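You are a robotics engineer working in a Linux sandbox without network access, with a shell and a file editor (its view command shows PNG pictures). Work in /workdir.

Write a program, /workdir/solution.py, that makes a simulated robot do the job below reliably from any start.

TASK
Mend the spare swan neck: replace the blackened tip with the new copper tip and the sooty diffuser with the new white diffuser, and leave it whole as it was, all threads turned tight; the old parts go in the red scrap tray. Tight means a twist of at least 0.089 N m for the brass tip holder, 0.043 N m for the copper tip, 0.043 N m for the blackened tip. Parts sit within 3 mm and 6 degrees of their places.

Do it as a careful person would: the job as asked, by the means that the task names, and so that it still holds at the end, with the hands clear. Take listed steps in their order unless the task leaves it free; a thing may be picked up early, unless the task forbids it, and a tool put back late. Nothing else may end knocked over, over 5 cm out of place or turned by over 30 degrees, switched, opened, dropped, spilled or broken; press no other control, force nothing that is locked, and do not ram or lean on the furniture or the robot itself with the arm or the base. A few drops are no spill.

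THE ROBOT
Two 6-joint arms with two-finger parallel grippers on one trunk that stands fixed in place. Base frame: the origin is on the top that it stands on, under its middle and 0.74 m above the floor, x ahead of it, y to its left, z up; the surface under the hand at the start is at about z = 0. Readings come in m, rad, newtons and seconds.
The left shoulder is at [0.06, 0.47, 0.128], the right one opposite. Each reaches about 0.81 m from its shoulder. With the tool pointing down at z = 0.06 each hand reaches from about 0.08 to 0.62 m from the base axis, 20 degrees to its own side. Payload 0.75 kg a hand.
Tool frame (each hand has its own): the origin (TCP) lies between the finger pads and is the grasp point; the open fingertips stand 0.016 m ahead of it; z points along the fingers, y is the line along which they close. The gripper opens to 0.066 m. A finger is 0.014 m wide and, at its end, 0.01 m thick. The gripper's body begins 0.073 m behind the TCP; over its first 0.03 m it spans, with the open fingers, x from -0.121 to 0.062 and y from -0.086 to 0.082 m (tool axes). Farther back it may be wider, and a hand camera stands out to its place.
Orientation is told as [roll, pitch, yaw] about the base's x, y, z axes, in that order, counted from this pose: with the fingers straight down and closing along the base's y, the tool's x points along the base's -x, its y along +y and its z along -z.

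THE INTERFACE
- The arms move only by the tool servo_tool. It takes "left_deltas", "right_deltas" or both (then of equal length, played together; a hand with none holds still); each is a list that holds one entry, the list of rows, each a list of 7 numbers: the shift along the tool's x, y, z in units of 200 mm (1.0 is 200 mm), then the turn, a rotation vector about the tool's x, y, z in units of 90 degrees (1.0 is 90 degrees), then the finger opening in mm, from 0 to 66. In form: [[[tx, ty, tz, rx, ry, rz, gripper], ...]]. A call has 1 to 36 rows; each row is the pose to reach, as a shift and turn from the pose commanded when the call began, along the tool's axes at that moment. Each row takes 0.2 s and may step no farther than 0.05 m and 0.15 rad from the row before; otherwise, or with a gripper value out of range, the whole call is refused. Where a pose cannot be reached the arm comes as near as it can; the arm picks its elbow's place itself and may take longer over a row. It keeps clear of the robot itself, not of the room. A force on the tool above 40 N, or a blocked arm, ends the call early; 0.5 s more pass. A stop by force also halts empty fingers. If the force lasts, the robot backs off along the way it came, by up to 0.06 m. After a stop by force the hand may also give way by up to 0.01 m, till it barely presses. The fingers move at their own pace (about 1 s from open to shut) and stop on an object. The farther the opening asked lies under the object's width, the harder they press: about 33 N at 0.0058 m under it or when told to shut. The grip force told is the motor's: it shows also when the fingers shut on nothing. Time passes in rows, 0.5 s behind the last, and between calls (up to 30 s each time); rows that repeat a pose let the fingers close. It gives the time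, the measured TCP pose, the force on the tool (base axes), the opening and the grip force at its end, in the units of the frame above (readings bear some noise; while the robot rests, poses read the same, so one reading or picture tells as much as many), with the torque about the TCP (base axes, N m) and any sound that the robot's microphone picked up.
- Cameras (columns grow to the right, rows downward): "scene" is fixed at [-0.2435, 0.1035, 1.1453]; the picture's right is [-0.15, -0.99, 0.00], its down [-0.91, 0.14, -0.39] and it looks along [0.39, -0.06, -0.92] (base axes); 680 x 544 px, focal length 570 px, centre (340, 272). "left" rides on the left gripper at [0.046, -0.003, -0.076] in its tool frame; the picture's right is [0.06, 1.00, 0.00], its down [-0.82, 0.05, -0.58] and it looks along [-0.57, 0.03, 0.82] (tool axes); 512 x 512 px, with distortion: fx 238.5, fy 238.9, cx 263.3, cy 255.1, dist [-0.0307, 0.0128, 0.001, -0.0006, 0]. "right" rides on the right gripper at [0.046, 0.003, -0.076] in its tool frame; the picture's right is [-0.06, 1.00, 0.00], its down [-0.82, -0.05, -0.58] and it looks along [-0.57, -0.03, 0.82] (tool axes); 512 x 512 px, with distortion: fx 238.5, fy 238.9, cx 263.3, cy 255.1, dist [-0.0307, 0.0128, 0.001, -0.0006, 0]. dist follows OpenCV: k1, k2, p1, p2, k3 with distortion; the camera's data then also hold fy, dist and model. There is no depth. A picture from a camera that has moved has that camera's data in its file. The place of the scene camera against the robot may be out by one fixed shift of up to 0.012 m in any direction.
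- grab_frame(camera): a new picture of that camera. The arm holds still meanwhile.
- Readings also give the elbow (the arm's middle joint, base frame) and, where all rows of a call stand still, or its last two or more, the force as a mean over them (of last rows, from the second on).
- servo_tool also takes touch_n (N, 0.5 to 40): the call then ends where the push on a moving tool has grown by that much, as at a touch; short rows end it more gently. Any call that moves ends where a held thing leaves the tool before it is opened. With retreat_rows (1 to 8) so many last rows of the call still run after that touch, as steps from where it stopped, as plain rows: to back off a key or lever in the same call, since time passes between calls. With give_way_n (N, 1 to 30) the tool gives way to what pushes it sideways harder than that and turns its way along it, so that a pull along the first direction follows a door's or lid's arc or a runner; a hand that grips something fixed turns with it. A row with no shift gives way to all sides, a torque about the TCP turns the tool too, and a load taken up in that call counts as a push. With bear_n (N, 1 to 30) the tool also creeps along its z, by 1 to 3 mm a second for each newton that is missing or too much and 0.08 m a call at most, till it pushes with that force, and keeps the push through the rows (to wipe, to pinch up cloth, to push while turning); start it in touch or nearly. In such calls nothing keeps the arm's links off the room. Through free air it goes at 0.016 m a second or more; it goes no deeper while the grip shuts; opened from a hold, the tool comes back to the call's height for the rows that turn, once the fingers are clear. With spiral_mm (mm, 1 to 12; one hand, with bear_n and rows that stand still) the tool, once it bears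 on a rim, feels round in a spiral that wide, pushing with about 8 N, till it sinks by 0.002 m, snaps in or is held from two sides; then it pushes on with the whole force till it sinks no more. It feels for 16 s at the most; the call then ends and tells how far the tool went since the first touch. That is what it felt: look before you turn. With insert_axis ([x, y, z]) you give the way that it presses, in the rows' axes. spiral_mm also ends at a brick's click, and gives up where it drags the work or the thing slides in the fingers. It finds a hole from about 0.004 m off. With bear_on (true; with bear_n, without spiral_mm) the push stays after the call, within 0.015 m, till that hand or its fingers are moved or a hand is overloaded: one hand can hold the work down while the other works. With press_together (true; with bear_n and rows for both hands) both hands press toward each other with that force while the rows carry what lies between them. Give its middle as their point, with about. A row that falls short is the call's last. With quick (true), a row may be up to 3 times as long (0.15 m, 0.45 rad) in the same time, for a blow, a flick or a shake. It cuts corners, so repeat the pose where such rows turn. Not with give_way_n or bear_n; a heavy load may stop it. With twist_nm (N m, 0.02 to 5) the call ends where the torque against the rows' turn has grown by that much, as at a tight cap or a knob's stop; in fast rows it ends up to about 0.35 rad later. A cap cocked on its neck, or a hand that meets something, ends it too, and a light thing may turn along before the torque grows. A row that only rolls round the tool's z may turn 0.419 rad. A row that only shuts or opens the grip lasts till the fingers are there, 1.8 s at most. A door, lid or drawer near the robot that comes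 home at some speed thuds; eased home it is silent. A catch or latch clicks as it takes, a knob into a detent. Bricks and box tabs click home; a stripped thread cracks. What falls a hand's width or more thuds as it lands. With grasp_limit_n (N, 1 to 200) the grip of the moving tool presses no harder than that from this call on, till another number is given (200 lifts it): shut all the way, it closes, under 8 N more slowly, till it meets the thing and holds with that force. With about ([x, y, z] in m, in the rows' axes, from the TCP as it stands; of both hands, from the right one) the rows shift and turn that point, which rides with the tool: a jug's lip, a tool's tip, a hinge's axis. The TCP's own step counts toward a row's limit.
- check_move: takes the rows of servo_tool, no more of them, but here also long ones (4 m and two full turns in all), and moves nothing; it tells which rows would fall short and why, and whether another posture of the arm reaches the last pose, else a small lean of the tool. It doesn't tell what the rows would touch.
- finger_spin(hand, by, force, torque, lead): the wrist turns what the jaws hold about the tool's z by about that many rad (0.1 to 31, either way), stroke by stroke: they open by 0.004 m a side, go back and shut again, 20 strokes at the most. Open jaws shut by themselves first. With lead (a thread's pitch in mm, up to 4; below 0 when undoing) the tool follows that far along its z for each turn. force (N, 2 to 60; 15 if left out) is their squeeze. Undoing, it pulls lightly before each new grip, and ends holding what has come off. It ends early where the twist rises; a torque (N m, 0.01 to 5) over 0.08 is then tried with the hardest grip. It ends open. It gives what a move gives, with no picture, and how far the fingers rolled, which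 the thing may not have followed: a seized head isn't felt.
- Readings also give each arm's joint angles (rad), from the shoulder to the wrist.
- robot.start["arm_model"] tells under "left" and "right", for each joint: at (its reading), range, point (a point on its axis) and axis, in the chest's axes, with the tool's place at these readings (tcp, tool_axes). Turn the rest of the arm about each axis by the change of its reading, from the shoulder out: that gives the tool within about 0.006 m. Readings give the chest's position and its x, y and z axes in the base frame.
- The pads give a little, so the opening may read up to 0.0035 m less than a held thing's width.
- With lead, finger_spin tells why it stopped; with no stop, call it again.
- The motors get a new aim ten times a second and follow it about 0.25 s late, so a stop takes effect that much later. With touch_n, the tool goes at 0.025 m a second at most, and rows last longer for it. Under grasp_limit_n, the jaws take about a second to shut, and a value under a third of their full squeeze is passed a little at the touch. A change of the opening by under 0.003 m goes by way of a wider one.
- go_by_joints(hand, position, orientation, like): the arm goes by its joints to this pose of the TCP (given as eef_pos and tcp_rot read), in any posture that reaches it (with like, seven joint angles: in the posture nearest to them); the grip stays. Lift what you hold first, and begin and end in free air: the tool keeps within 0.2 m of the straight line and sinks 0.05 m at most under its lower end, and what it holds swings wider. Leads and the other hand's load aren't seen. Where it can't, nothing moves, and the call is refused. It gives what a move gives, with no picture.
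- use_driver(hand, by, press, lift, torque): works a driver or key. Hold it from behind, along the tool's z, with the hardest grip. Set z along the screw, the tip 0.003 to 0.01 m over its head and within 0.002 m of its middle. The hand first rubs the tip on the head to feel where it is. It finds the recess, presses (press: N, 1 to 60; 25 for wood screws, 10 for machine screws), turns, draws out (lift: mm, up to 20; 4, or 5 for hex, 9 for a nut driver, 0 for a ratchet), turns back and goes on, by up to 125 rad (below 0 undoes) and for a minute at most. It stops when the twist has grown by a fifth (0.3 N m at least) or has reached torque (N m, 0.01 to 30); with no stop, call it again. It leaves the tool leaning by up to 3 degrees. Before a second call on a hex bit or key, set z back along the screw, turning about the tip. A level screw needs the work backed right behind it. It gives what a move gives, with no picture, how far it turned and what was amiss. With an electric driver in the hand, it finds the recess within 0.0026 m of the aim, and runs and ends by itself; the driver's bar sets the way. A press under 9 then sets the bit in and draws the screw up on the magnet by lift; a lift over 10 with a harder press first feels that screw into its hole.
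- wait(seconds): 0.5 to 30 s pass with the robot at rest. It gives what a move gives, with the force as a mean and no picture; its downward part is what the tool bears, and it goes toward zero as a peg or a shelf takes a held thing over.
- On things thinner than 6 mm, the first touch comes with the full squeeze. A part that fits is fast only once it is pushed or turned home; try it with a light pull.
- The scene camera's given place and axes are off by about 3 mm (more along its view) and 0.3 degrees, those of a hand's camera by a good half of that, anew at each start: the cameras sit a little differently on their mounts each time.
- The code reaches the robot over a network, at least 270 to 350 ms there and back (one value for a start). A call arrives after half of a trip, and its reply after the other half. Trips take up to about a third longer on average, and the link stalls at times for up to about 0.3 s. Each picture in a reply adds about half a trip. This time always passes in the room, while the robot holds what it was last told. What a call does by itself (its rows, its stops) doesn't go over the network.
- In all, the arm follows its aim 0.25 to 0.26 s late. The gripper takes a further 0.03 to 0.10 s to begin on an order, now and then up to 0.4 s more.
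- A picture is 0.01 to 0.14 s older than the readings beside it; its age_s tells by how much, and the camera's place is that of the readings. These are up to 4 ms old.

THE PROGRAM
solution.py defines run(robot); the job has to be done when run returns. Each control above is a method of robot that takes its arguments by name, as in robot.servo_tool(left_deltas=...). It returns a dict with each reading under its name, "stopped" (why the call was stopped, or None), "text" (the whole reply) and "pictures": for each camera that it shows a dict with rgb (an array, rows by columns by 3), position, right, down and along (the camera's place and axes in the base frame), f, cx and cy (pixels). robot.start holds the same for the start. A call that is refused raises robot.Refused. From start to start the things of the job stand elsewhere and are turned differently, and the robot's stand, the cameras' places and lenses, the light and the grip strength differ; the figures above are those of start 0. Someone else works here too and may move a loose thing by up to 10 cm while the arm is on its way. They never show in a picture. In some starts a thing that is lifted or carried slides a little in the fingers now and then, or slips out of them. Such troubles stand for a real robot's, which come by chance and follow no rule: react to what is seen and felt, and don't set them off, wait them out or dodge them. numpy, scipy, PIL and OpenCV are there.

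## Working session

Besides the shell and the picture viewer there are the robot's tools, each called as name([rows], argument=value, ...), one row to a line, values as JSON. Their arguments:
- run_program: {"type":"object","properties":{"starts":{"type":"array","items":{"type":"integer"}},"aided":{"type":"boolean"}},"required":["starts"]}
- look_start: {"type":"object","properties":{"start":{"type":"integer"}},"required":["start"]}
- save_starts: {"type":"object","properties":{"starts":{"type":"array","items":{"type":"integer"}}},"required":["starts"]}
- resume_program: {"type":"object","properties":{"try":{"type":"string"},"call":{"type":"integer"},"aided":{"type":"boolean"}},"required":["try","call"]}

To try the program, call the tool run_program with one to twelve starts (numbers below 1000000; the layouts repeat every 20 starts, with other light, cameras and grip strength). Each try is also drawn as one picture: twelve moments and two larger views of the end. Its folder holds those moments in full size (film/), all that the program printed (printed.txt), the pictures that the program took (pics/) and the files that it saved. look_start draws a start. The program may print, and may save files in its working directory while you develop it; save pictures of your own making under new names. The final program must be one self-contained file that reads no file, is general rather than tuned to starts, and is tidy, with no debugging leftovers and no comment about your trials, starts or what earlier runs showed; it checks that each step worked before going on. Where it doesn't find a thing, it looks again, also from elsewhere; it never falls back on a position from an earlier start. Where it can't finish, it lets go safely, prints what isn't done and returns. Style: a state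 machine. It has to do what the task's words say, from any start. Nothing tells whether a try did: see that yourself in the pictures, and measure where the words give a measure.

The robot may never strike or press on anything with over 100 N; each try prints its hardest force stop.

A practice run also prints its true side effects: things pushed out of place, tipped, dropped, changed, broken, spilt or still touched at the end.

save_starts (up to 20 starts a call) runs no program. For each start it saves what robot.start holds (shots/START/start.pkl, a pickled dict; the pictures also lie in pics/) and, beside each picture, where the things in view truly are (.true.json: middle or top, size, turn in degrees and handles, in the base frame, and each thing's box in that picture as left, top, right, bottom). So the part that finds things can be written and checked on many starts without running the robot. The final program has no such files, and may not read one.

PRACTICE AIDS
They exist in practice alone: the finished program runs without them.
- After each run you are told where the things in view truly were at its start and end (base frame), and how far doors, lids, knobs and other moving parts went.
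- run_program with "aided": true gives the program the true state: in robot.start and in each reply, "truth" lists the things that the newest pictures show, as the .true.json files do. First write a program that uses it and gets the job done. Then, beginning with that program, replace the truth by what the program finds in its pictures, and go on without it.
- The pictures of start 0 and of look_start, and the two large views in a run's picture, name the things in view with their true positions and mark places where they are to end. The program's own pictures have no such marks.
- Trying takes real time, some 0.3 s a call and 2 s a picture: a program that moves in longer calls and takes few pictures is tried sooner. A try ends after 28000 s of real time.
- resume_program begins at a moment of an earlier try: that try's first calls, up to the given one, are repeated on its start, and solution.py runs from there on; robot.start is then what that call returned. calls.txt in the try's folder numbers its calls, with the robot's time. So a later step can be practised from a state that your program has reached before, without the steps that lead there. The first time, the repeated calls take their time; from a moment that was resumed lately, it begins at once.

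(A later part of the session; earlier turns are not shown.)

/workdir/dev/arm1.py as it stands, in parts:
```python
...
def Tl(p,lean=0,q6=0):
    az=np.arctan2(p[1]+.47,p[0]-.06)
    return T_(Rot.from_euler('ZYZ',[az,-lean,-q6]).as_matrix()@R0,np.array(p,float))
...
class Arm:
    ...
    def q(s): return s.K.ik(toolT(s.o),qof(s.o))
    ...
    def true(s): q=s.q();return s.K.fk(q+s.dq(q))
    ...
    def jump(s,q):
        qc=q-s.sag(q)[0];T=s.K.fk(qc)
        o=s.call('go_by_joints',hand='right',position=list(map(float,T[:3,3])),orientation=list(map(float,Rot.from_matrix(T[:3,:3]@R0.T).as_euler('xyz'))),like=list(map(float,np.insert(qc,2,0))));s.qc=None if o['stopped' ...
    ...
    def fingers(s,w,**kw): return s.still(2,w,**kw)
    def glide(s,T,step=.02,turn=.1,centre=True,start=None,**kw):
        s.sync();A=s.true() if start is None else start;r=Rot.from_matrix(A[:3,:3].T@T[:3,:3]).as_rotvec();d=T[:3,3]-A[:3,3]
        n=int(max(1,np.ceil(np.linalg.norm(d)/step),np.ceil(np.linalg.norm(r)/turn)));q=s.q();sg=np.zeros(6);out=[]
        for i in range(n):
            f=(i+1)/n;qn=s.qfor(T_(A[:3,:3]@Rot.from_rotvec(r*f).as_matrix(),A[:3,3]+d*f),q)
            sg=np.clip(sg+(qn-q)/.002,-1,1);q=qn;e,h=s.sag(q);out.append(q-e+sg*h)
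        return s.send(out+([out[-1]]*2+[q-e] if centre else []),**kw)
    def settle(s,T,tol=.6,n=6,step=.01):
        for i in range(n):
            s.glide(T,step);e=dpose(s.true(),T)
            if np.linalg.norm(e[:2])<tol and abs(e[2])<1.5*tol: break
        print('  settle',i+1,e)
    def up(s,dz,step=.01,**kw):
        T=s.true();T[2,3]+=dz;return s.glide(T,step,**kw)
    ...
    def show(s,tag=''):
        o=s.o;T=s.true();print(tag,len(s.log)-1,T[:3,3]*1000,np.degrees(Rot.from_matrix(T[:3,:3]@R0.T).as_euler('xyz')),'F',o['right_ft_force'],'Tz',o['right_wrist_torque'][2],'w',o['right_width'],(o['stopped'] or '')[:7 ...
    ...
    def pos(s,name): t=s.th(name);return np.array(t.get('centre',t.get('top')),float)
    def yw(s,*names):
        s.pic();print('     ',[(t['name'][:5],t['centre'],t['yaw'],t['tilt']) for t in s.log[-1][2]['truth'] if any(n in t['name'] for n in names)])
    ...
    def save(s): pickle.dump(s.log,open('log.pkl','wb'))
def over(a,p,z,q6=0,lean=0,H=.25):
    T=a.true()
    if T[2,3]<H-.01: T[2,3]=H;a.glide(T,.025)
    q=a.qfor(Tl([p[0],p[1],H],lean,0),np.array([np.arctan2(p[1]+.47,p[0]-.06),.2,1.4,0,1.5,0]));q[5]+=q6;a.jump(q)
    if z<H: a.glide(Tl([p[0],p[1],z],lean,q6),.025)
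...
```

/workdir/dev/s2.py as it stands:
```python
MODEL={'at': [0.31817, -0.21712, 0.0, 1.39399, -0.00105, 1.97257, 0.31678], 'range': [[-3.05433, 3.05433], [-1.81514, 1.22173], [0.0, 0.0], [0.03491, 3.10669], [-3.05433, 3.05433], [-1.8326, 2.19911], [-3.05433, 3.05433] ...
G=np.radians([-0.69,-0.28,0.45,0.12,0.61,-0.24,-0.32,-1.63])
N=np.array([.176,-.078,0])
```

resume_program(try="024_start2", call=310, aided=true)

```text
start 2: the program ran to its end; ended at 823 s after 139 calls; force stops 0; side effects: tn tip is still touched; picture: runs/025_start2/film.png
truly, at the start (base frame, m): swan neck holder middle [0.197, -0.062, 0.075], turned -143.0 degrees; white diffuser middle [0.168, -0.227, 0.028], turned -92.0 degrees; copper tip middle [0.087, -0.198, 0.015], turned -148.0 degrees; nickel gas shroud middle [0.176, -0.078, 0.154], turned -143.0 degrees; blackened tip middle [0.176, -0.078, 0.179], turned -143.0 degrees; red scrap tray top [0.137, 0.149, 0.004], turned -69.0 degrees; spares board middle [0.167, -0.255, 0.013], turned -92.0 degrees; neck leaflet middle [0.449, -0.071, 0.133], turned -101.0 degrees
truly, at the end (base frame, m): swan neck holder middle [0.192, -0.063, 0.075], turned -139.0 degrees; white diffuser middle [0.172, -0.081, 0.136], turned -86.0 degrees; brass tip holder middle [0.172, -0.081, 0.157], turned 73.0 degrees; copper tip middle [0.172, -0.081, 0.179], turned -24.0 degrees; blackened tip middle [0.128, 0.136, 0.009], turned 175.0 degrees; sooty diffuser middle [0.131, 0.172, 0.012], turned -139.0 degrees; red scrap tray top [0.137, 0.149, 0.004], turned -69.0 degrees; spares board middle [0.167, -0.254, 0.013], turned -91.0 degrees; neck leaflet middle [0.449, -0.071, 0.133], turned -101.0 degrees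; red scrap tray middle [0.137, 0.149, 0.014], turned -69.0 degrees
 ('coppe', [0.172, -0.081, 0.179], 29.0, 0)]
   q6 18.0 [0.0, 0.01] 0.0082 []      [('brass', [0.172, -0.081, 0.157], 75.0, 0), ('coppe', [0.172, -0.081, 0.179], 20.0, 0)]
   q6 26.3 [0.01, 0.01] 0.0082 []      [('brass', [0.172, -0.081, 0.157], 75.0, 0), ('coppe', [0.172, -0.081, 0.179], 11.0, 0)]
   q6 35.2 [0.02, 0.03] 0.0082 []      [('brass', [0.172, -0.081, 0.157], 75.0, 0), ('coppe', [0.172, -0.081, 0.179], 2.0, 0)]
   q6 43.3 [0.02, 0.05] 0.0082 []      [('brass', [0.172, -0.081, 0.157], 75.0, 0), ('coppe', [0.172, -0.081, 0.179], -6.0, 0)]
   q6 51.7 [0.12, 0.09] 0.0082 []      [('brass', [0.172, -0.081, 0.157], 75.0, 0), ('coppe', [0.172, -0.081, 0.179], -14.0, 0)]
   q6 60.4 [0.15, 0.09] 0.0082 []      [('brass', [0.172, -0.081, 0.157], 74.0, 0), ('coppe', [0.172, -0.081, 0.179], -22.0, 0)]
   q6 69.3 [0.06, 0.05] 0.0083 []      [('brass', [0.172, -0.081, 0.157], 74.0, 0), ('coppe', [0.172, -0.081, 0.179], -22.0, 0)]
   q6 78.0 [0.07, 0.01] 0.0086 []      [('brass', [0.172, -0.081, 0.157], 74.0, 0), ('coppe', [0.172, -0.081, 0.179], -22.0, 0)]
   q6 86.3 [0.08, 0.09] 0.0086 []      [('brass', [0.172, -0.081, 0.157], 74.0, 0), ('coppe', [0.172, -0.081, 0.179], -23.0, 0)]
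   q6 95.1 [0.1, 0.08] 0.0085 []      [('brass', [0.172, -0.081, 0.157], 74.0, 0), ('coppe', [0.172, -0.081, 0.179], -23.0, 0)]
   q6 103.9 [0.04, 0.07] 0.0082 []      [('brass', [0.172, -0.081, 0.157], 74.0, 0), ('coppe', [0.172, -0.081, 0.179], -23.0, 0)]
   q6 112.1 [0.11, 0.05] 0.0082 []      [('brass', [0.172, -0.081, 0.157], 74.0, 0), ('coppe', [0.172, -0.081, 0.179], -23.0, 0)]
   q6 120.6 [0.12, 0.08] 0.0084 []      [('brass', [0.172, -0.081, 0.157], 73.0, 0), ('coppe', [0.172, -0.081, 0.179], -23.0, 0)]
   q6 129.2 [0.04, 0.03] 0.0085 []      [('brass', [0.172, -0.081, 0.157], 73.0, 0), ('coppe', [0.172, -0.081, 0.179], -24.0, 0)]
   q6 138.2 [0.01, -0.04] 0.0085 []      [('brass', [0.172, -0.081, 0.157], 73.0, 0), ('coppe', [0.172, -0.081, 0.179], -23.0, 0)]
   q6 146.5 [0.11, 0.07] 0.0085 []      [('brass', [0.172, -0.081, 0.157], 73.0, 0), ('coppe', [0.172, -0.081, 0.179], -24.0, 0)]
   q6 155.2 [0.09, 0.08] 0.0084 []      [('brass', [0.172, -0.081, 0.157], 73.0, 0), ('coppe', [0.172, -0.081, 0.179], -24.0, 0)]
   q6 163.9 [0.02, -0.01] 0.0085 []      [('brass', [0.172, -0.081, 0.157], 73.0, 0), ('coppe', [0.172, -0.081, 0.179], -24.0, 0)]
   q6 172.0 [0.14, 0.06] 0.0084 []      [('brass', [0.172, -0.081, 0.157], 73.0, 0), ('coppe', [0.172, -0.081, 0.179], -24.0, 0)]
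```

```bash
cd /workdir; cut -c1-200 runs/025_start2/printed.txt | head -32
```

```text
   q6 -95.5 [0.13, 0.07] 0.0136 []      [('brass', [0.174, -0.08, 0.157], 81.0, 0)]
   q6 -92.6 [0.17, 0.12] 0.0136 []      [('brass', [0.174, -0.08, 0.157], 78.0, 0)]
   q6 -89.0 [0.22, 0.14] 0.0136 []      [('brass', [0.174, -0.08, 0.157], 75.0, 0)]
   q6 -86.0 [0.26, 0.15] 0.0137 []      [('brass', [0.174, -0.08, 0.157], 73.0, 0)]
      [('brass', [0.174, -0.08, 0.157], 73.0, 0)]
      [('coppe', [0.087, -0.198, 0.015], -148.0, 0)]
  settle 1 [ 0.2  0.   0.1 -0.2 -0.1 -0.1]
      [('coppe', [0.087, -0.198, 0.015], -148.0, 0)]
grip 23 [  87.2 -198.    26.2] [-0.   0.2 84.3] F [-0.7, 0.5, 1.0] Tz 0.03 w 0.0083  
      [('coppe', [0.085, -0.198, 0.015], -146.0, 0)]
      [('brass', [0.174, -0.08, 0.157], 73.0, 0), ('coppe', [0.175, -0.079, 0.207], -24.0, 0)]
inhand [-0.9 -1.5 12.4]
  settle 6 [-0.7 -0.2 -0.4 -0.2  0.1  0.1]
      [('coppe', [0.173, -0.08, 0.188], -23.0, 0)]
press 36 [172.8 -82.6 195.3] [   0.2   -0.2 -154.5] F [-0.1, 0.9, 6.1] Tz -0.02 w 0.0089  
relax 37 [172.7 -82.6 195.4] [   0.2   -0.2 -154.5] F [0.3, 0.4, -0.7] Tz -0.02 w 0.0089  
      [('coppe', [0.174, -0.08, 0.183], -23.0, 0)]
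r 39 [174.2 -83.5 194.7] [ -0.1  -0.4 -63.9] F [-1.1, -2.8, 4.0] Tz 0.05 w 0.0089  
      [('coppe', [0.172, -0.081, 0.182], 69.0, 0)]
r 45 [173.1 -82.2 194.3] [  0.1   0.1 -64.1] F [-0.4, -0.3, -0.6] Tz 0.01 w 0.0086  
      [('coppe', [0.172, -0.081, 0.182], 161.0, 0)]
r 51 [173.4 -82.2 193.9] [  0.1   0.1 -64.1] F [-0.5, 0.9, 3.6] Tz 0.02 w 0.0085  
      [('coppe', [0.172, -0.081, 0.181], -108.0, 0)]
r 57 [173.2 -82.2 193.1] [  0.1   0.1 -64.1] F [0.5, 2.7, 2.4] Tz 0.02 w 0.0085  
      [('coppe', [0.172, -0.081, 0.18], -17.0, 0)]
r 63 [173.  -82.  192.3] [  0.2   0.1 -63.9] F [0.3, 0.5, -0.2] Tz 0.01 w 0.0086  
      [('coppe', [0.172, -0.081, 0.179], 73.0, 0)]
   q6 -25.0 [0.02, -0.01] 0.0082 []      [('brass', [0.172, -0.081, 0.157], 75.0, 0), ('coppe', [0.172, -0.081, 0.179], 64.0, 0)]
   q6 -16.4 [0.06, 0.01] 0.0082 []      [('brass', [0.172, -0.081, 0.157], 75.0, 0), ('coppe', [0.172, -0.081, 0.179], 55.0, 0)]
   q6 -8.1 [-0.01, -0.01] 0.0082 []      [('brass', [0.172, -0.081, 0.157], 75.0, 0), ('coppe', [0.172, -0.081, 0.179], 46.0, 0)]
   q6 0.9 [0.02, 0.0] 0.0082 []      [('brass', [0.172, -0.081, 0.157], 75.0, 0), ('coppe', [0.172, -0.081, 0.179], 37.0, 0)]
   q6 9.0 [-0.02, 0.0] 0.0082 []      [('brass', [0.172, -0.081, 0.157], 75.0, 0), ('coppe', [0.172, -0.081, 0.179], 29.0, 0)]
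```

```bash
cd /workdir; tail -1 runs/025_start2/calls.txt; cat dev/arm1.py dev/s2.py - > solution.py <<'EOF'
def run(robot):
    a=Arm(robot,MODEL,G);a.fingers(50);a.yw('copper');n=a.pos('copper')
    s=np.array([.294,-.268]);over(a,s,.12);a.yw('nickel');a.settle(Tl([s[0],s[1],.056]),.8);a.fingers(0);a.show('grip');a.yw('nickel')
    over(a,n,.27,H=.28);a.yw('nickel','copper');d=a.true()[:3,3]-a.pos('nickel');print('inhand',d*1000)
    for z in (.24,.22,.2,.185,.175,.17,.166,.163,.16,.157,.154,.152,.150):
        a.glide(Tl([n[0]+d[0],n[1]+d[1],z+d[2]]),.003,centre=z>.18);a.show('z%.0f'%(z*1000));a.yw('nickel','copper')
    a.jump(a.q());a.fingers(50);a.up(.06);a.yw('nickel')
    a.save()
EOF
```

```text
449 822.4 s grab_frame
```

resume_program(try="025_start2", call=449, aided=true)

```text
start 2: the program ran to its end; ended at 1040 s after 58 calls; force stops 0; side effects: none; picture: runs/026_start2/film.png
truly, at the start (base frame, m): swan neck holder middle [0.197, -0.062, 0.075], turned -143.0 degrees; white diffuser middle [0.168, -0.227, 0.028], turned -92.0 degrees; copper tip middle [0.087, -0.198, 0.015], turned -148.0 degrees; nickel gas shroud middle [0.176, -0.078, 0.154], turned -143.0 degrees; blackened tip middle [0.176, -0.078, 0.179], turned -143.0 degrees; red scrap tray top [0.137, 0.149, 0.004], turned -69.0 degrees; spares board middle [0.167, -0.255, 0.013], turned -92.0 degrees; neck leaflet middle [0.449, -0.071, 0.133], turned -101.0 degrees
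truly, at the end (base frame, m): swan neck holder middle [0.191, -0.063, 0.075], turned -138.0 degrees; white diffuser middle [0.172, -0.081, 0.136], turned -85.0 degrees; brass tip holder middle [0.171, -0.081, 0.157], turned 73.0 degrees; copper tip middle [0.171, -0.081, 0.179], turned -37.0 degrees; nickel gas shroud middle [0.292, -0.264, 0.042], turned -153.0 degrees; blackened tip middle [0.128, 0.136, 0.009], turned 175.0 degrees; sooty diffuser middle [0.131, 0.172, 0.012], turned -139.0 degrees; red scrap tray top [0.137, 0.149, 0.004], turned -69.0 degrees; red scrap tray middle [0.137, 0.149, 0.014], turned -69.0 degrees
 [('coppe', [0.171, -0.081, 0.179], -37.0, 0), ('nicke', [0.292, -0.264, 0.042], -153.0, 0)]
inhand [-121.3  182.4  227.2]
z240 17 [ 52.8 -29.1 335.8] [-0.   0.5 90.8] F [-0.7, -0.8, -1.2] Tz -0.01 w 0.0  
      [('coppe', [0.171, -0.081, 0.179], -37.0, 0), ('nicke', [0.292, -0.264, 0.042], -153.0, 0)]
z220 20 [ 53.  -21.9 327.8] [-0.1  0.1 90.9] F [-0.5, 6.1, 3.5] Tz -0.01 w 0.0  
      [('coppe', [0.171, -0.081, 0.179], -37.0, 0), ('nicke', [0.292, -0.264, 0.042], -153.0, 0)]
z200 23 [ 53.  -15.7 325.3] [-0.1 -0.4 90.8] F [0.1, 0.1, -0.9] Tz 0.02 w 0.0  
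      [('coppe', [0.171, -0.081, 0.179], -37.0, 0), ('nicke', [0.292, -0.264, 0.042], -153.0, 0)]
z185 26 [ 52.8  -9.6 317.6] [-0.  -0.2 90.7] F [0.7, 4.0, 2.6] Tz 0.0 w 0.0  
      [('coppe', [0.171, -0.081, 0.179], -37.0, 0), ('nicke', [0.292, -0.264, 0.042], -153.0, 0)]
z175 29 [ 52.7 -12.9 307.3] [-0.1 -1.  90.9] F [0.5, -3.3, -2.1] Tz 0.02 w 0.0  
      [('coppe', [0.171, -0.081, 0.179], -37.0, 0), ('nicke', [0.292, -0.264, 0.042], -153.0, 0)]
z170 32 [ 52.6 -10.7 304.5] [ 0.1 -0.6 90.9] F [0.2, -1.3, 0.4] Tz -0.01 w 0.0  
      [('coppe', [0.171, -0.081, 0.179], -37.0, 0), ('nicke', [0.292, -0.264, 0.042], -153.0, 0)]
z166 35 [ 52.6  -2.1 308. ] [-0.1 -0.2 90.9] F [1.1, -4.4, -2.8] Tz -0.02 w 0.0  
      [('coppe', [0.171, -0.081, 0.179], -37.0, 0), ('nicke', [0.292, -0.264, 0.042], -153.0, 0)]
z163 38 [ 52.4   1.4 301.1] [-0.1  0.2 90.9] F [0.5, 1.1, 0.1] Tz 0.01 w 0.0  
      [('coppe', [0.171, -0.081, 0.179], -37.0, 0), ('nicke', [0.292, -0.264, 0.042], -153.0, 0)]
z160 41 [ 52.1 -10.5 304.7] [-0.  -1.1 90.9] F [-0.1, 1.5, 0.2] Tz 0.02 w 0.0  
      [('coppe', [0.171, -0.081, 0.179], -37.0, 0), ('nicke', [0.292, -0.264, 0.042], -153.0, 0)]
z157 44 [ 52.6   1.9 304.4] [ 0.1 -0.5 91. ] F [-1.0, -4.8, -2.9] Tz 0.01 w 0.0  
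      [('coppe', [0.171, -0.081, 0.179], -37.0, 0), ('nicke', [0.292, -0.264, 0.042], -153.0, 0)]
z154 47 [ 52.4  -5.7 295. ] [-0.2 -0.4 90.9] F [0.1, -1.4, -0.6] Tz 0.04 w 0.0  
      [('coppe', [0.171, -0.081, 0.179], -37.0, 0), ('nicke', [0.292, -0.264, 0.042], -153.0, 0)]
z152 50 [ 51.9   4.2 301. ] [ 0.1 -0.1 91. ] F [0.7, 2.2, 1.7] Tz -0.03 w 0.0  
      [('coppe', [0.171, -0.081, 0.179], -37.0, 0), ('nicke', [0.292, -0.264, 0.042], -153.0, 0)]
z150 53 [ 52.4   6.4 293.1] [-0.1  0.6 90.8] F [0.4, -3.8, -1.0] Tz -0.01 w 0.0  
      [('coppe', [0.171, -0.081, 0.179], -37.0, 0), ('nicke', [0.292, -0.264, 0.042], -153.0, 0)]
      [('nicke', [0.292, -0.264, 0.042], -153.0, 0)]
```

```bash
cd /workdir; cut -c1-200 runs/026_start2/printed.txt | head -12
```

```text
      [('coppe', [0.171, -0.081, 0.179], -37.0, 0)]
      [('nicke', [0.294, -0.268, 0.042], -145.0, 0)]
  settle 1 [ 0.  -0.3 -0.8 -0.2  0.2  0.1]
grip 9 [ 294.  -268.3   55.2] [-0.   0.1 40.9] F [1.3, 1.5, 0.5] Tz -0.01 w 0.0268  
      [('nicke', [0.293, -0.266, 0.042], -145.0, 0)]
      [('coppe', [0.171, -0.081, 0.179], -37.0, 0), ('nicke', [0.292, -0.264, 0.042], -153.0, 0)]
inhand [-121.3  182.4  227.2]
z240 17 [ 52.8 -29.1 335.8] [-0.   0.5 90.8] F [-0.7, -0.8, -1.2] Tz -0.01 w 0.0  
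      [('coppe', [0.171, -0.081, 0.179], -37.0, 0), ('nicke', [0.292, -0.264, 0.042], -153.0, 0)]
z220 20 [ 53.  -21.9 327.8] [-0.1  0.1 90.9] F [-0.5, 6.1, 3.5] Tz -0.01 w 0.0  
      [('coppe', [0.171, -0.081, 0.179], -37.0, 0), ('nicke', [0.292, -0.264, 0.042], -153.0, 0)]
z200 23 [ 53.  -15.7 325.3] [-0.1 -0.4 90.8] F [0.1, 0.1, -0.9] Tz 0.02 w 0.0  
```

```bash
cd /workdir && ls && ls dev runs && cat dev/arm1.py && cat dev/s2.py
```

```text
dev
pics
runs
shots
solution.py
start0
v
dev:
V.pkl
V2.pkl
V3.pkl
arm0.py
arm1.py
base.py
fit.py
geo.py
kin.py
mont.py
plot.py
s2.py
t1.py
t10.py
t11.py
t2.py
t3.py
t4.py
t5.py
t6.py
t7.py
t8.py
t9.py

runs:
002_start19
003_start0
004_start0
004_start2
005_start0
006_start2
007_start2
008_start2
009_start2
010_start2
011_start2
012_start2
013_start2
014_start2
015_start2
016_start2
017_start2
018_start0
018_start1
018_start2
018_start3
018_start4
018_start5
019_start0
019_start4
020_start2
021_start2
022_start2
023_start2
024_start2
025_start2
026_start2
import numpy as np, pickle, time, os, cv2
from scipy.spatial.transform import Rotation as Rot
np.set_printoptions(precision=1,suppress=True,linewidth=200)
R0 = np.diag([-1., 1., -1.])
def rpy2R(rpy): return Rot.from_euler('xyz', rpy).as_matrix() @ R0
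def T_(R,p):
    T=np.eye(4);T[:3,:3]=R;T[:3,3]=p;return T
def orth(M):
    u,_,v=np.linalg.svd(M);return u@v
def dT(x): return T_(Rot.from_rotvec(x[3:6]).as_matrix(),x[:3])
def toolT(o,h='right'): return T_(rpy2R(o[h+'_tcp_rot']),o[h+'_eef_pos'])
def qof(o,h='right'): return np.array(o[h+'_joint angles'])[[0,1,3,4,5,6]]
def dpose(A,B): return np.r_[(A[:3,3]-B[:3,3])*1000,np.degrees(Rot.from_matrix(A[:3,:3]@B[:3,:3].T).as_rotvec())]
inv=np.linalg.inv
def Tl(p,lean=0,q6=0):
    az=np.arctan2(p[1]+.47,p[0]-.06)
    return T_(Rot.from_euler('ZYZ',[az,-lean,-q6]).as_matrix()@R0,np.array(p,float))
def flatq6(p,hexyaw,near):
    az=np.arctan2(p[1]+.47,p[0]-.06);q=az+np.pi/2-hexyaw;s=np.pi/3
    return q+np.round((near-q)/s)*s
class Kin:
    def __init__(s,m):
        k=[0,1,3,4,5,6]
        s.at=np.array(m['at'])[k];s.pt=np.array(m['point'])[k]+[0,0,.128];s.ax=np.array(m['axis'])[k];s.ax/=np.linalg.norm(s.ax,axis=1)[:,None]
        s.T=T_(orth(np.array(m['tool_axes']).T),np.array(m['tcp'])+[0,0,.128])
    def fk(s,q,full=False):
        T=np.eye(4);P=[];A=[]
        for a,p,d in zip(s.ax,s.pt,q-s.at):
            P.append(T[:3,:3]@p+T[:3,3]);A.append(T[:3,:3]@a)
            R=cv2.Rodrigues(a*d)[0];T=T@T_(R,p-R@p)
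        return (T@s.T,np.array(P),np.array(A)) if full else T@s.T
    def ik(s,T,q):
        q=q.copy()
        for i in range(30):
            F,P,A=s.fk(q,True);J=np.r_[np.cross(A,F[:3,3]-P).T,A.T]
            e=np.r_[T[:3,3]-F[:3,3],Rot.from_matrix(T[:3,:3]@F[:3,:3].T).as_rotvec()];d=np.linalg.solve(J,e)
            q+=d/max(1,abs(d).max()/.4)
            if abs(d).max()<1e-6: break
        return q
class Arm:
    def __init__(s,robot,model,g):
        s.r=robot;s.o=robot.start;s.K=Kin(model);s.g=g;s.log=[('start',{},robot.start)];s.o=s.o if 'right_width' in s.o else s.call('wait',seconds=.5);s.grip=0. if s.o['right_grip_force']>3 else min(66.,s.o['right_width']*1000//1)
        s.qc=None
    def call(s,name,**kw):
        o=getattr(s.r,name)(**kw)
        if 'right_eef_pos' in o: s.o=o
        s.log.append((name,kw,o));return o
    def q(s): return s.K.ik(toolT(s.o),qof(s.o))
    def dq(s,q):
        T,P,A=s.K.fk(q,True);g=s.g
        tau=np.cross(P[4]-P,[0,0,-1]);tau=(tau*A).sum(1)
        return g[:6]+np.r_[0,g[6]*tau[1],g[7]*tau[2],0,0,0]
    def sag(s,q):
        T,P,A=s.K.fk(q,True);u=np.cross(A[1],[0,0,1]);l=np.array([P[2]-P[1],P[4]-P[2],T[:3,3]-P[4]])@u
        e=np.array([0,l@[.063,.047,.018],l@[0,.021,.008],0,l[2]*.025,0])
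        return e,np.array([.004,.018+.85*abs(e[1]),.015,.004,.008,.005])/2
    def true(s): q=s.q();return s.K.fk(q+s.dq(q))
    def qfor(s,T,q=None):
        qt=s.K.ik(T,s.q() if q is None else q);q=qt
        for i in range(3): q=qt-s.dq(q)
        return q
    def jump(s,q):
        qc=q-s.sag(q)[0];T=s.K.fk(qc)
        o=s.call('go_by_joints',hand='right',position=list(map(float,T[:3,3])),orientation=list(map(float,Rot.from_matrix(T[:3,:3]@R0.T).as_euler('xyz'))),like=list(map(float,np.insert(qc,2,0))));s.qc=None if o['stopped'] else qc;return o
    def sync(s):
        if s.qc is None: s.jump(s.q())
    def send(s,qs,grip=None,**kw):
        if grip is not None: s.grip=grip
        s.sync()
        while qs:
            part,qs=qs[:36],qs[36:];rows=[];Ci=inv(s.K.fk(s.qc))
            for q in part:
                D=Ci@s.K.fk(q);rows.append([float(x) for x in np.r_[D[:3,3]/.2,Rot.from_matrix(D[:3,:3]).as_rotvec()/(np.pi/2),s.grip]])
            o=s.call('servo_tool',right_deltas=[rows],**kw);s.qc=part[-1]
            if o['stopped'] or 'bear_n' in kw: s.qc=None;break
        return o
    def still(s,n=2,grip=None,**kw):
        if grip is not None: s.grip=grip
        o=s.call('servo_tool',right_deltas=[[[0.]*6+[s.grip]]*n],**kw)
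        if o['stopped'] or 'bear_n' in kw: s.qc=None
        return o
    def fingers(s,w,**kw): return s.still(2,w,**kw)
    def glide(s,T,step=.02,turn=.1,centre=True,start=None,**kw):
        s.sync();A=s.true() if start is None else start;r=Rot.from_matrix(A[:3,:3].T@T[:3,:3]).as_rotvec();d=T[:3,3]-A[:3,3]
        n=int(max(1,np.ceil(np.linalg.norm(d)/step),np.ceil(np.linalg.norm(r)/turn)));q=s.q();sg=np.zeros(6);out=[]
        for i in range(n):
            f=(i+1)/n;qn=s.qfor(T_(A[:3,:3]@Rot.from_rotvec(r*f).as_matrix(),A[:3,3]+d*f),q)
            sg=np.clip(sg+(qn-q)/.002,-1,1);q=qn;e,h=s.sag(q);out.append(q-e+sg*h)
        return s.send(out+([out[-1]]*2+[q-e] if centre else []),**kw)
    def settle(s,T,tol=.6,n=6,step=.01):
        for i in range(n):
            s.glide(T,step);e=dpose(s.true(),T)
            if np.linalg.norm(e[:2])<tol and abs(e[2])<1.5*tol: break
        print('  settle',i+1,e)
    def up(s,dz,step=.01,**kw):
        T=s.true();T[2,3]+=dz;return s.glide(T,step,**kw)
    def roll(s,ang,rate=.3,dz=0,hold=0,**kw):
        s.sync();n=int(np.ceil(abs(ang)/rate));q=s.qc;B=s.K.fk(q);B[2,3]+=dz;d=s.K.ik(B,q)-q;d[5]+=ang
        return s.send([q+d*(i+1)/n for i in range(n)]+[q+d]*hold,**kw)
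    def rollto(s,q6,**kw): return s.roll(q6-s.q()[5],**kw)
    def pic(s,cam='right'): return s.call('grab_frame',camera=cam)
    def show(s,tag=''):
        o=s.o;T=s.true();print(tag,len(s.log)-1,T[:3,3]*1000,np.degrees(Rot.from_matrix(T[:3,:3]@R0.T).as_euler('xyz')),'F',o['right_ft_force'],'Tz',o['right_wrist_torque'][2],'w',o['right_width'],(o['stopped'] or '')[:70],[l for l in o['text'].split('\n') if not l.startswith(('left','right_','chest','clock','stopped','taken','right joints'))] or '')
    def th(s,name):
        for n,kw,o in s.log[::-1]:
            for t in o.get('truth',[]):
                if name in t['name']: return t
    def pos(s,name): t=s.th(name);return np.array(t.get('centre',t.get('top')),float)
    def yw(s,*names):
        s.pic();print('     ',[(t['name'][:5],t['centre'],t['yaw'],t['tilt']) for t in s.log[-1][2]['truth'] if any(n in t['name'] for n in names)])
    def steps(s,n,ang,*names):
        for k in range(n):
            s.roll(ang,rate=.02,hold=1);t=[s.o['right_wrist_torque'][2]]+[s.call('wait',seconds=.5)['right_wrist_torque'][2] for i in range(1)];print('   q6 %.1f'%np.degrees(s.q()[5]),t,s.o['right_width'],[l for l in s.log[-2][2]['text'].split('\n') if 'heard' in l],end='');s.yw(*names)
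    def save(s): pickle.dump(s.log,open('log.pkl','wb'))
def over(a,p,z,q6=0,lean=0,H=.25):
    T=a.true()
    if T[2,3]<H-.01: T[2,3]=H;a.glide(T,.025)
    q=a.qfor(Tl([p[0],p[1],H],lean,0),np.array([np.arctan2(p[1]+.47,p[0]-.06),.2,1.4,0,1.5,0]));q[5]+=q6;a.jump(q)
    if z<H: a.glide(Tl([p[0],p[1],z],lean,q6),.025)
def press(a,T):
    a.glide(T,.0015,centre=False);a.show('press');a.jump(a.q());a.show('relax')
def screw(a,name,ang,n,pitch):
    for k in range(n):
        a.fingers(30);a.roll(-ang,.4);a.fingers(0);a.roll(ang,.1,dz=-pitch*ang/6.28,twist_nm=.12);a.show('r');a.yw(name)
        if a.o['stopped']: break
def totray(a,p,z):
    T=a.true();T[2,3]=.24;a.glide(T,.025)
    a.glide(Tl([p[0],p[1]-.03,.15],.5),.03);a.glide(Tl([p[0],p[1],z+.015],.5),.02)
    a.glide(Tl([p[0],p[1],z-.01],.5),.002,touch_n=5,centre=False);a.show('touch');a.jump(a.q());a.fingers(30);a.glide(Tl([p[0],p[1]-.03,.15],.5),.03);a.pic();a.glide(Tl([N[0],N[1]+.05,.25]),.03)
MODEL={'at': [0.31817, -0.21712, 0.0, 1.39399, -0.00105, 1.97257, 0.31678], 'range': [[-3.05433, 3.05433], [-1.81514, 1.22173], [0.0, 0.0], [0.03491, 3.10669], [-3.05433, 3.05433], [-1.8326, 2.19911], [-3.05433, 3.05433]], 'point': [[0.06, -0.47, -0.048], [0.06, -0.47, 0.0], [0.06, -0.47, 0.0], [0.0539, -0.472, 0.3058], [0.2293, -0.4143, 0.3826], [0.317, -0.3854, 0.421], [0.3163, -0.3857, 0.3162]], 'axis': [[0.0, 0.0, 1.0], [-0.3128, 0.9498, 0.0], [0.0, 0.0, 0.0], [-0.3128, 0.9498, 0.0], [0.8771, 0.2888, 0.3838], [-0.3124, 0.95, -0.001], [-0.0071, -0.0034, -1.0]], 'slides': [False, False, False, False, False, False, False], 'tcp': [0.3157, -0.3861, 0.2212], 'tool_axes': [[-1.0, 0.0, 0.0063], [-0.0001, 1.0, -0.0034], [-0.0063, -0.0034, -1.0]]}
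G=np.radians([-0.69,-0.28,0.45,0.12,0.61,-0.24,-0.32,-1.63])
N=np.array([.176,-.078,0])
```

```bash
cd /workdir && cat dev/geo.py dev/kin.py dev/fit.py dev/t8.py; diff <(cat dev/arm1.py dev/s2.py) solution.py
```

```text
import numpy as np, cv2, pickle
from scipy.spatial.transform import Rotation as Rot
from scipy.optimize import least_squares
from scipy.ndimage import map_coordinates
R0 = np.diag([-1., 1., -1.])
def rpy2R(rpy): return Rot.from_euler('xyz', rpy).as_matrix() @ R0
def T_(R,p):
    T=np.eye(4);T[:3,:3]=R;T[:3,3]=p;return T
def Rz(a): return Rot.from_rotvec([0,0,a]).as_matrix()
def orth(M):
    u,_,v=np.linalg.svd(M);return u@v
def camT(p): return T_(orth(np.stack([p['right'],p['down'],p['along']],1)),p['position'])
def proj(p,T,X):
    X=np.atleast_2d(X);c=(X-T[:3,3])@T[:3,:3]
    x=c[:,0]/c[:,2];y=c[:,1]/c[:,2]
    if 'dist' in p:
        k1,k2,p1,p2,k3=p['dist'];r=x*x+y*y;s=1+k1*r+k2*r*r+k3*r**3
        x,y=x*s+2*p1*x*y+p2*(r+2*x*x),y*s+p1*(r+2*y*y)+2*p2*x*y
    return np.stack([p['f']*x+p['cx'],p.get('fy',p['f'])*y+p['cy']],1)
def ray(p,T,uv):
    uv=np.atleast_2d(uv).astype(float)
    K=np.array([[p['f'],0,p['cx']],[0,p.get('fy',p['f']),p['cy']],[0,0,1]])
    n=cv2.undistortPoints(uv[:,None],K,np.array(p.get('dist',np.zeros(5)),float))[:,0]
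    return np.c_[n,np.ones(len(n))]@T[:3,:3].T
def onz(p,T,uv,z):
    d=ray(p,T,uv);return T[:3,3]+d*((z-T[2,3])/d[:,2])[:,None]
def pics(log,cam='right'):
    out=[];last=None
    for i,(n,kw,o) in enumerate(log):
        if 'right_eef_pos' in o: last=o
        if cam in o['pictures']: out.append((i,o['pictures'][cam],last,o.get('truth')))
    return out
def toolT(o,h='right'): return T_(rpy2R(o[h+'_tcp_rot']),o[h+'_eef_pos'])
def dT(x): return T_(Rot.from_rotvec(x[3:6]).as_matrix(),x[:3])
from geo import *
class Kin:
    def __init__(s,start,h='right'):
        m=start['arm_model'][h];k=[0,1,3,4,5,6];s.k=k
        s.at=np.array(m['at'])[k];s.pt=np.array(m['point'])[k]+[0,0,.128];s.ax=np.array(m['axis'])[k];s.ax/=np.linalg.norm(s.ax,axis=1)[:,None]
        s.T=T_(orth(np.array(m['tool_axes']).T),np.array(m['tcp'])+[0,0,.128])
    def fk(s,q,full=False):
        T=np.eye(4);P=[];A=[]
        for a,p,d in zip(s.ax,s.pt,q-s.at):
            P.append(T[:3,:3]@p+T[:3,3]);A.append(T[:3,:3]@a)
            R=cv2.Rodrigues(a*d)[0];T=T@T_(R,p-R@p)
        return (T@s.T,np.array(P),np.array(A)) if full else T@s.T
def qof(o,h='right'): return np.array(o[h+'_joint angles'])[[0,1,3,4,5,6]]
def dpose(A,B): return np.r_[(A[:3,3]-B[:3,3])*1000,np.degrees(Rot.from_matrix(A[:3,:3]@B[:3,:3].T).as_rotvec())]
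def jac(K,q):
    T,P,A=K.fk(q,True);return T,np.r_[np.cross(A,T[:3,3]-P).T,A.T]
def ik(K,T,q):
    q=q.copy()
    for i in range(8):
        F,J=jac(K,q);e=np.r_[T[:3,3]-F[:3,3],Rot.from_matrix(T[:3,:3]@F[:3,:3].T).as_rotvec()];q+=np.linalg.solve(J,e)
    return q
from geo import *
PLATE=(np.array([-.095,-.055,0]),np.array([.055,.055,.015]))
BOARD=(np.array([-.06,-.04,0]),np.array([.06,.04,.02]))
def blue_mask(rgb):
    f=cv2.GaussianBlur(rgb.astype(np.float32),(0,0),0.8)+4
    s=f.sum(2); 
    wb=np.median((f/s[...,None])[s>np.percentile(s,60)],0)*3
    f=f/wb
    return (f[...,2]>1.3*f[...,0])&(f[...,2]>1.13*f[...,1])&(f[...,2]>35)
def wood_mask(rgb):
    f=cv2.GaussianBlur(rgb.astype(np.float32),(0,0),0.8)+4
    s=f.sum(2); 
    wb=np.median((f/s[...,None])[s>np.percentile(s,60)],0)*3
    f=f/wb
    return (f[...,0]>1.3*f[...,2])&(f[...,1]>1.15*f[...,2])&(f[...,1]>.7*f[...,0])&(f[...,0]>25)
def sil_edges(box,c):
    lo,hi=box;E=[]
    for a in range(3):
        b,d=[k for k in range(3) if k!=a]
        for sb in (0,1):
            for sd in (0,1):
                fb=(c[b]>hi[b]) if sb else (c[b]<lo[b]);fd=(c[d]>hi[d]) if sd else (c[d]<lo[d])
                if fb!=fd:
                    A=lo.copy();A[b]=box[sb][b];A[d]=box[sd][d];B=A.copy();B[a]=hi[a];E.append((A,B))
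    return E
def sil_samples(p,T,box,gap=3):
    X=[];D=[]
    for A,B in sil_edges(box,T[:3,3]):
        u=proj(p,T,[A,B]);n=int(min(200,np.linalg.norm(u[0]-u[1])/gap))
        if n<3: continue
        t=(np.arange(1,n-1)+.5)/n
        X.append(A+t[:,None]*(B-A));D.append(np.tile((B-A)/np.linalg.norm(B-A),(len(t),1)))
    X=np.vstack(X);D=np.vstack(D)
    u=proj(p,T,X);t=proj(p,T,X+1e-4*D)-u;n=t[:,::-1]*[1,-1];n/=np.linalg.norm(n,axis=1)[:,None]
    c=proj(p,T,(box[0]+box[1])/2)
    n*=np.sign(((u-c)*n).sum(1))[:,None]
    return X,u,n
def samp(img,uv):
    uv=uv.astype(np.float32)
    return cv2.remap(img,uv[...,0],uv[...,1],cv2.INTER_LINEAR,borderMode=cv2.BORDER_REPLICATE)
def coarse(p,T,box,mask):
    n,lab,st,cen=cv2.connectedComponentsWithStats(mask.astype(np.uint8))
    C=np.array([[box[i][0],box[j][1],box[k][2]] for i in(0,1) for j in(0,1) for k in(0,1)])
    hull=cv2.convexHull(proj(p,T,C).astype(np.float32));m=np.zeros(mask.shape,np.uint8);cv2.fillConvexPoly(m,hull.astype(np.int32),1)
    ov=np.bincount(lab[m>0],minlength=n);ov[0]=0
    k=ov.argmax();M=lab==k
    pts=np.vstack([c[:,0] for c in cv2.findContours(M.astype(np.uint8),cv2.RETR_EXTERNAL,cv2.CHAIN_APPROX_NONE)[0]]).astype(np.float32)
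    h=cv2.convexHull(pts)
    pts=np.array([q for q in pts[::2] if cv2.pointPolygonTest(h,(float(q[0]),float(q[1])),True)<1.5 and 1<q.min() and q.max()<510])
    def res(x):
        h=cv2.convexHull(proj(p,T@dT(x),C).astype(np.float32),returnPoints=False)[:,0]
        u=proj(p,T@dT(x),C)[h];e=np.roll(u,-1,0)-u;nn=e[:,::-1]*[1,-1]/np.linalg.norm(e,axis=1)[:,None]
        d=((pts[:,None]-u[None])*nn[None]).sum(2).max(1)
        return np.r_[d,x[:3]/.004,x[3:]/.03]
    x=least_squares(res,np.zeros(6),loss='soft_l1',x_scale=[.01]*3+[.03]*3).x
    return T@dT(x)
def edge_find(img,u,n,w,mask):
    s=np.arange(-w-4,w+4.01,.5)
    uv=u[:,None]+s[None,:,None]*n[:,None]
    pr=samp(img,uv);mk=samp(mask.astype(np.float32),uv)
    g=pr[...,0] if mask.mean()<0 else pr.mean(2)
    d=np.zeros_like(g);d[:,2:-2]=g[:,4:]-g[:,:-4];d[:,:7]=0;d[:,-7:]=0
    k=d.argmax(1);r=np.arange(len(u))[:,None]
    win=g[r,np.clip(k[:,None]+np.arange(-6,7),0,len(s)-1)]
    ins=mk[r,np.clip(k[:,None]+np.arange(-7,-3),0,len(s)-1)].mean(1);out=mk[r,np.clip(k[:,None]+np.arange(4,8),0,len(s)-1)].mean(1)
    dd=np.maximum(np.diff(win,axis=1),0)**2
    off=(dd*np.arange(-5.5,6)).sum(1)/(dd.sum(1)+1e-9)*.5+s[k]
    ok=(ins>.7)&(out<.3)&(d.max(1)>12)&(u.min(1)>6)&(u.max(1)<505)
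    return off,ok
def refine(p,T,box,mask,ws=(4,2,2)):
    img=p['rgb'].astype(np.float32)
    for w in ws:
        X,u,n=sil_samples(p,T,box,2);off,ok=edge_find(img,u,n,w,mask)
        X,q,n=X[ok],(u+off[:,None]*n)[ok],n[ok]
        f=lambda x:((proj(p,T@dT(x),X)-q)*n).sum(1)
        r=least_squares(lambda x:np.r_[f(x),x[:3]/.1,x[3:]/.5],np.zeros(6),loss='cauchy',f_scale=.25,x_scale=[.01]*3+[.03]*3)
        T=T@dT(r.x)
    return T,X,q,n,f(r.x)
from fit import *
from kin import *
np.set_printoptions(precision=2,suppress=True,linewidth=200)
V=pickle.load(open('V3.pkl','rb'))
V2=pickle.load(open('V2.pkl','rb'))
tips={(v['run'],v['i']):v['tip'] for v in V}
for run in ('004_start0','004_start2'):
    log=pickle.load(open(f'../runs/{run}/log.pkl','rb'));K=Kin(log[0][2])
    W=[v for v in V2 if v['run']==run]
    print('fk vs read',np.abs([dpose(K.fk(qof(v['o'])),toolT(v['o'])) for v in W]).max(0))
    X=np.linalg.inv(toolT(log[0][2]))@camT(log[0][2]['pictures']['right'])
    def cam(g,v,x=np.zeros(6)):
        q=qof(v['o']);T,P,A=K.fk(q,True)
        tau=np.array([np.cross(P[4]-P[j],[0,0,-1])@A[j] if j in(1,2) else 0 for j in range(6)])
        dq=g[:6]+x+np.r_[0,g[6]*tau[1],g[7]*tau[2],0,0,0]
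        return np.linalg.inv(v['H']@T_(Rz(g[8]),[g[9],g[10],0]))@K.fk(q+dq)@np.linalg.inv(T)@camT(v['p'])@dT(g[11:17])
    def resv(g,v,x=np.zeros(6)):
        T=cam(g,v,x);p=v['p'];X,q,n=v['plate'];s=X[:,2]>.01
        r=[((proj(p,T,X[s]+[-.001,0,.004])-q[s])*n[s]).sum(1)*.3]
        for sg,c in zip((1,-1),v['scr']):
            if c is not None: r.append((proj(p,T,[-.0625,sg*.014,.058])[0]-c))
        if (run,v['i']) in tips: r.append(proj(p,T,[0,0,.194])[0]-tips[run,v['i']])
        return np.concatenate(r)
    pr=np.r_[[.1]*6,.1,.1,.01,.0005,.0005,[.002]*3,[.003]*3]
    r=least_squares(lambda g:np.r_[np.concatenate([resv(g,v) for v in W]),g/pr],np.zeros(17),loss='soft_l1',x_scale=pr);g=r.x
    print(np.degrees(g[:9]),g[9:14]*1000,np.degrees(g[14:]))
    for v in W:
        x=least_squares(lambda x:np.r_[resv(g,v,x),x/.03],np.zeros(6),loss='soft_l1',f_scale=.2).x
        if (run,v['i']) in tips or v['i']>120: print(v['i'],np.abs(resv(g,v)).mean().round(2),np.abs(resv(g,v,x)).mean().round(2),np.degrees(x),dpose(v['H']@cam(g,v,x)@np.linalg.inv(X),v['H']@cam(g,v)@np.linalg.inv(X)))
132a133,140
> def run(robot):
>     a=Arm(robot,MODEL,G);a.fingers(50);a.yw('copper');n=a.pos('copper')
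>     s=np.array([.294,-.268]);over(a,s,.12);a.yw('nickel');a.settle(Tl([s[0],s[1],.056]),.8);a.fingers(0);a.show('grip');a.yw('nickel')
>     over(a,n,.27,H=.28);a.yw('nickel','copper');d=a.true()[:3,3]-a.pos('nickel');print('inhand',d*1000)
>     for z in (.24,.22,.2,.185,.175,.17,.166,.163,.16,.157,.154,.152,.150):
>         a.glide(Tl([n[0]+d[0],n[1]+d[1],z+d[2]]),.003,centre=z>.18);a.show('z%.0f'%(z*1000));a.yw('nickel','copper')
>     a.jump(a.q());a.fingers(50);a.up(.06);a.yw('nickel')
>     a.save()
```

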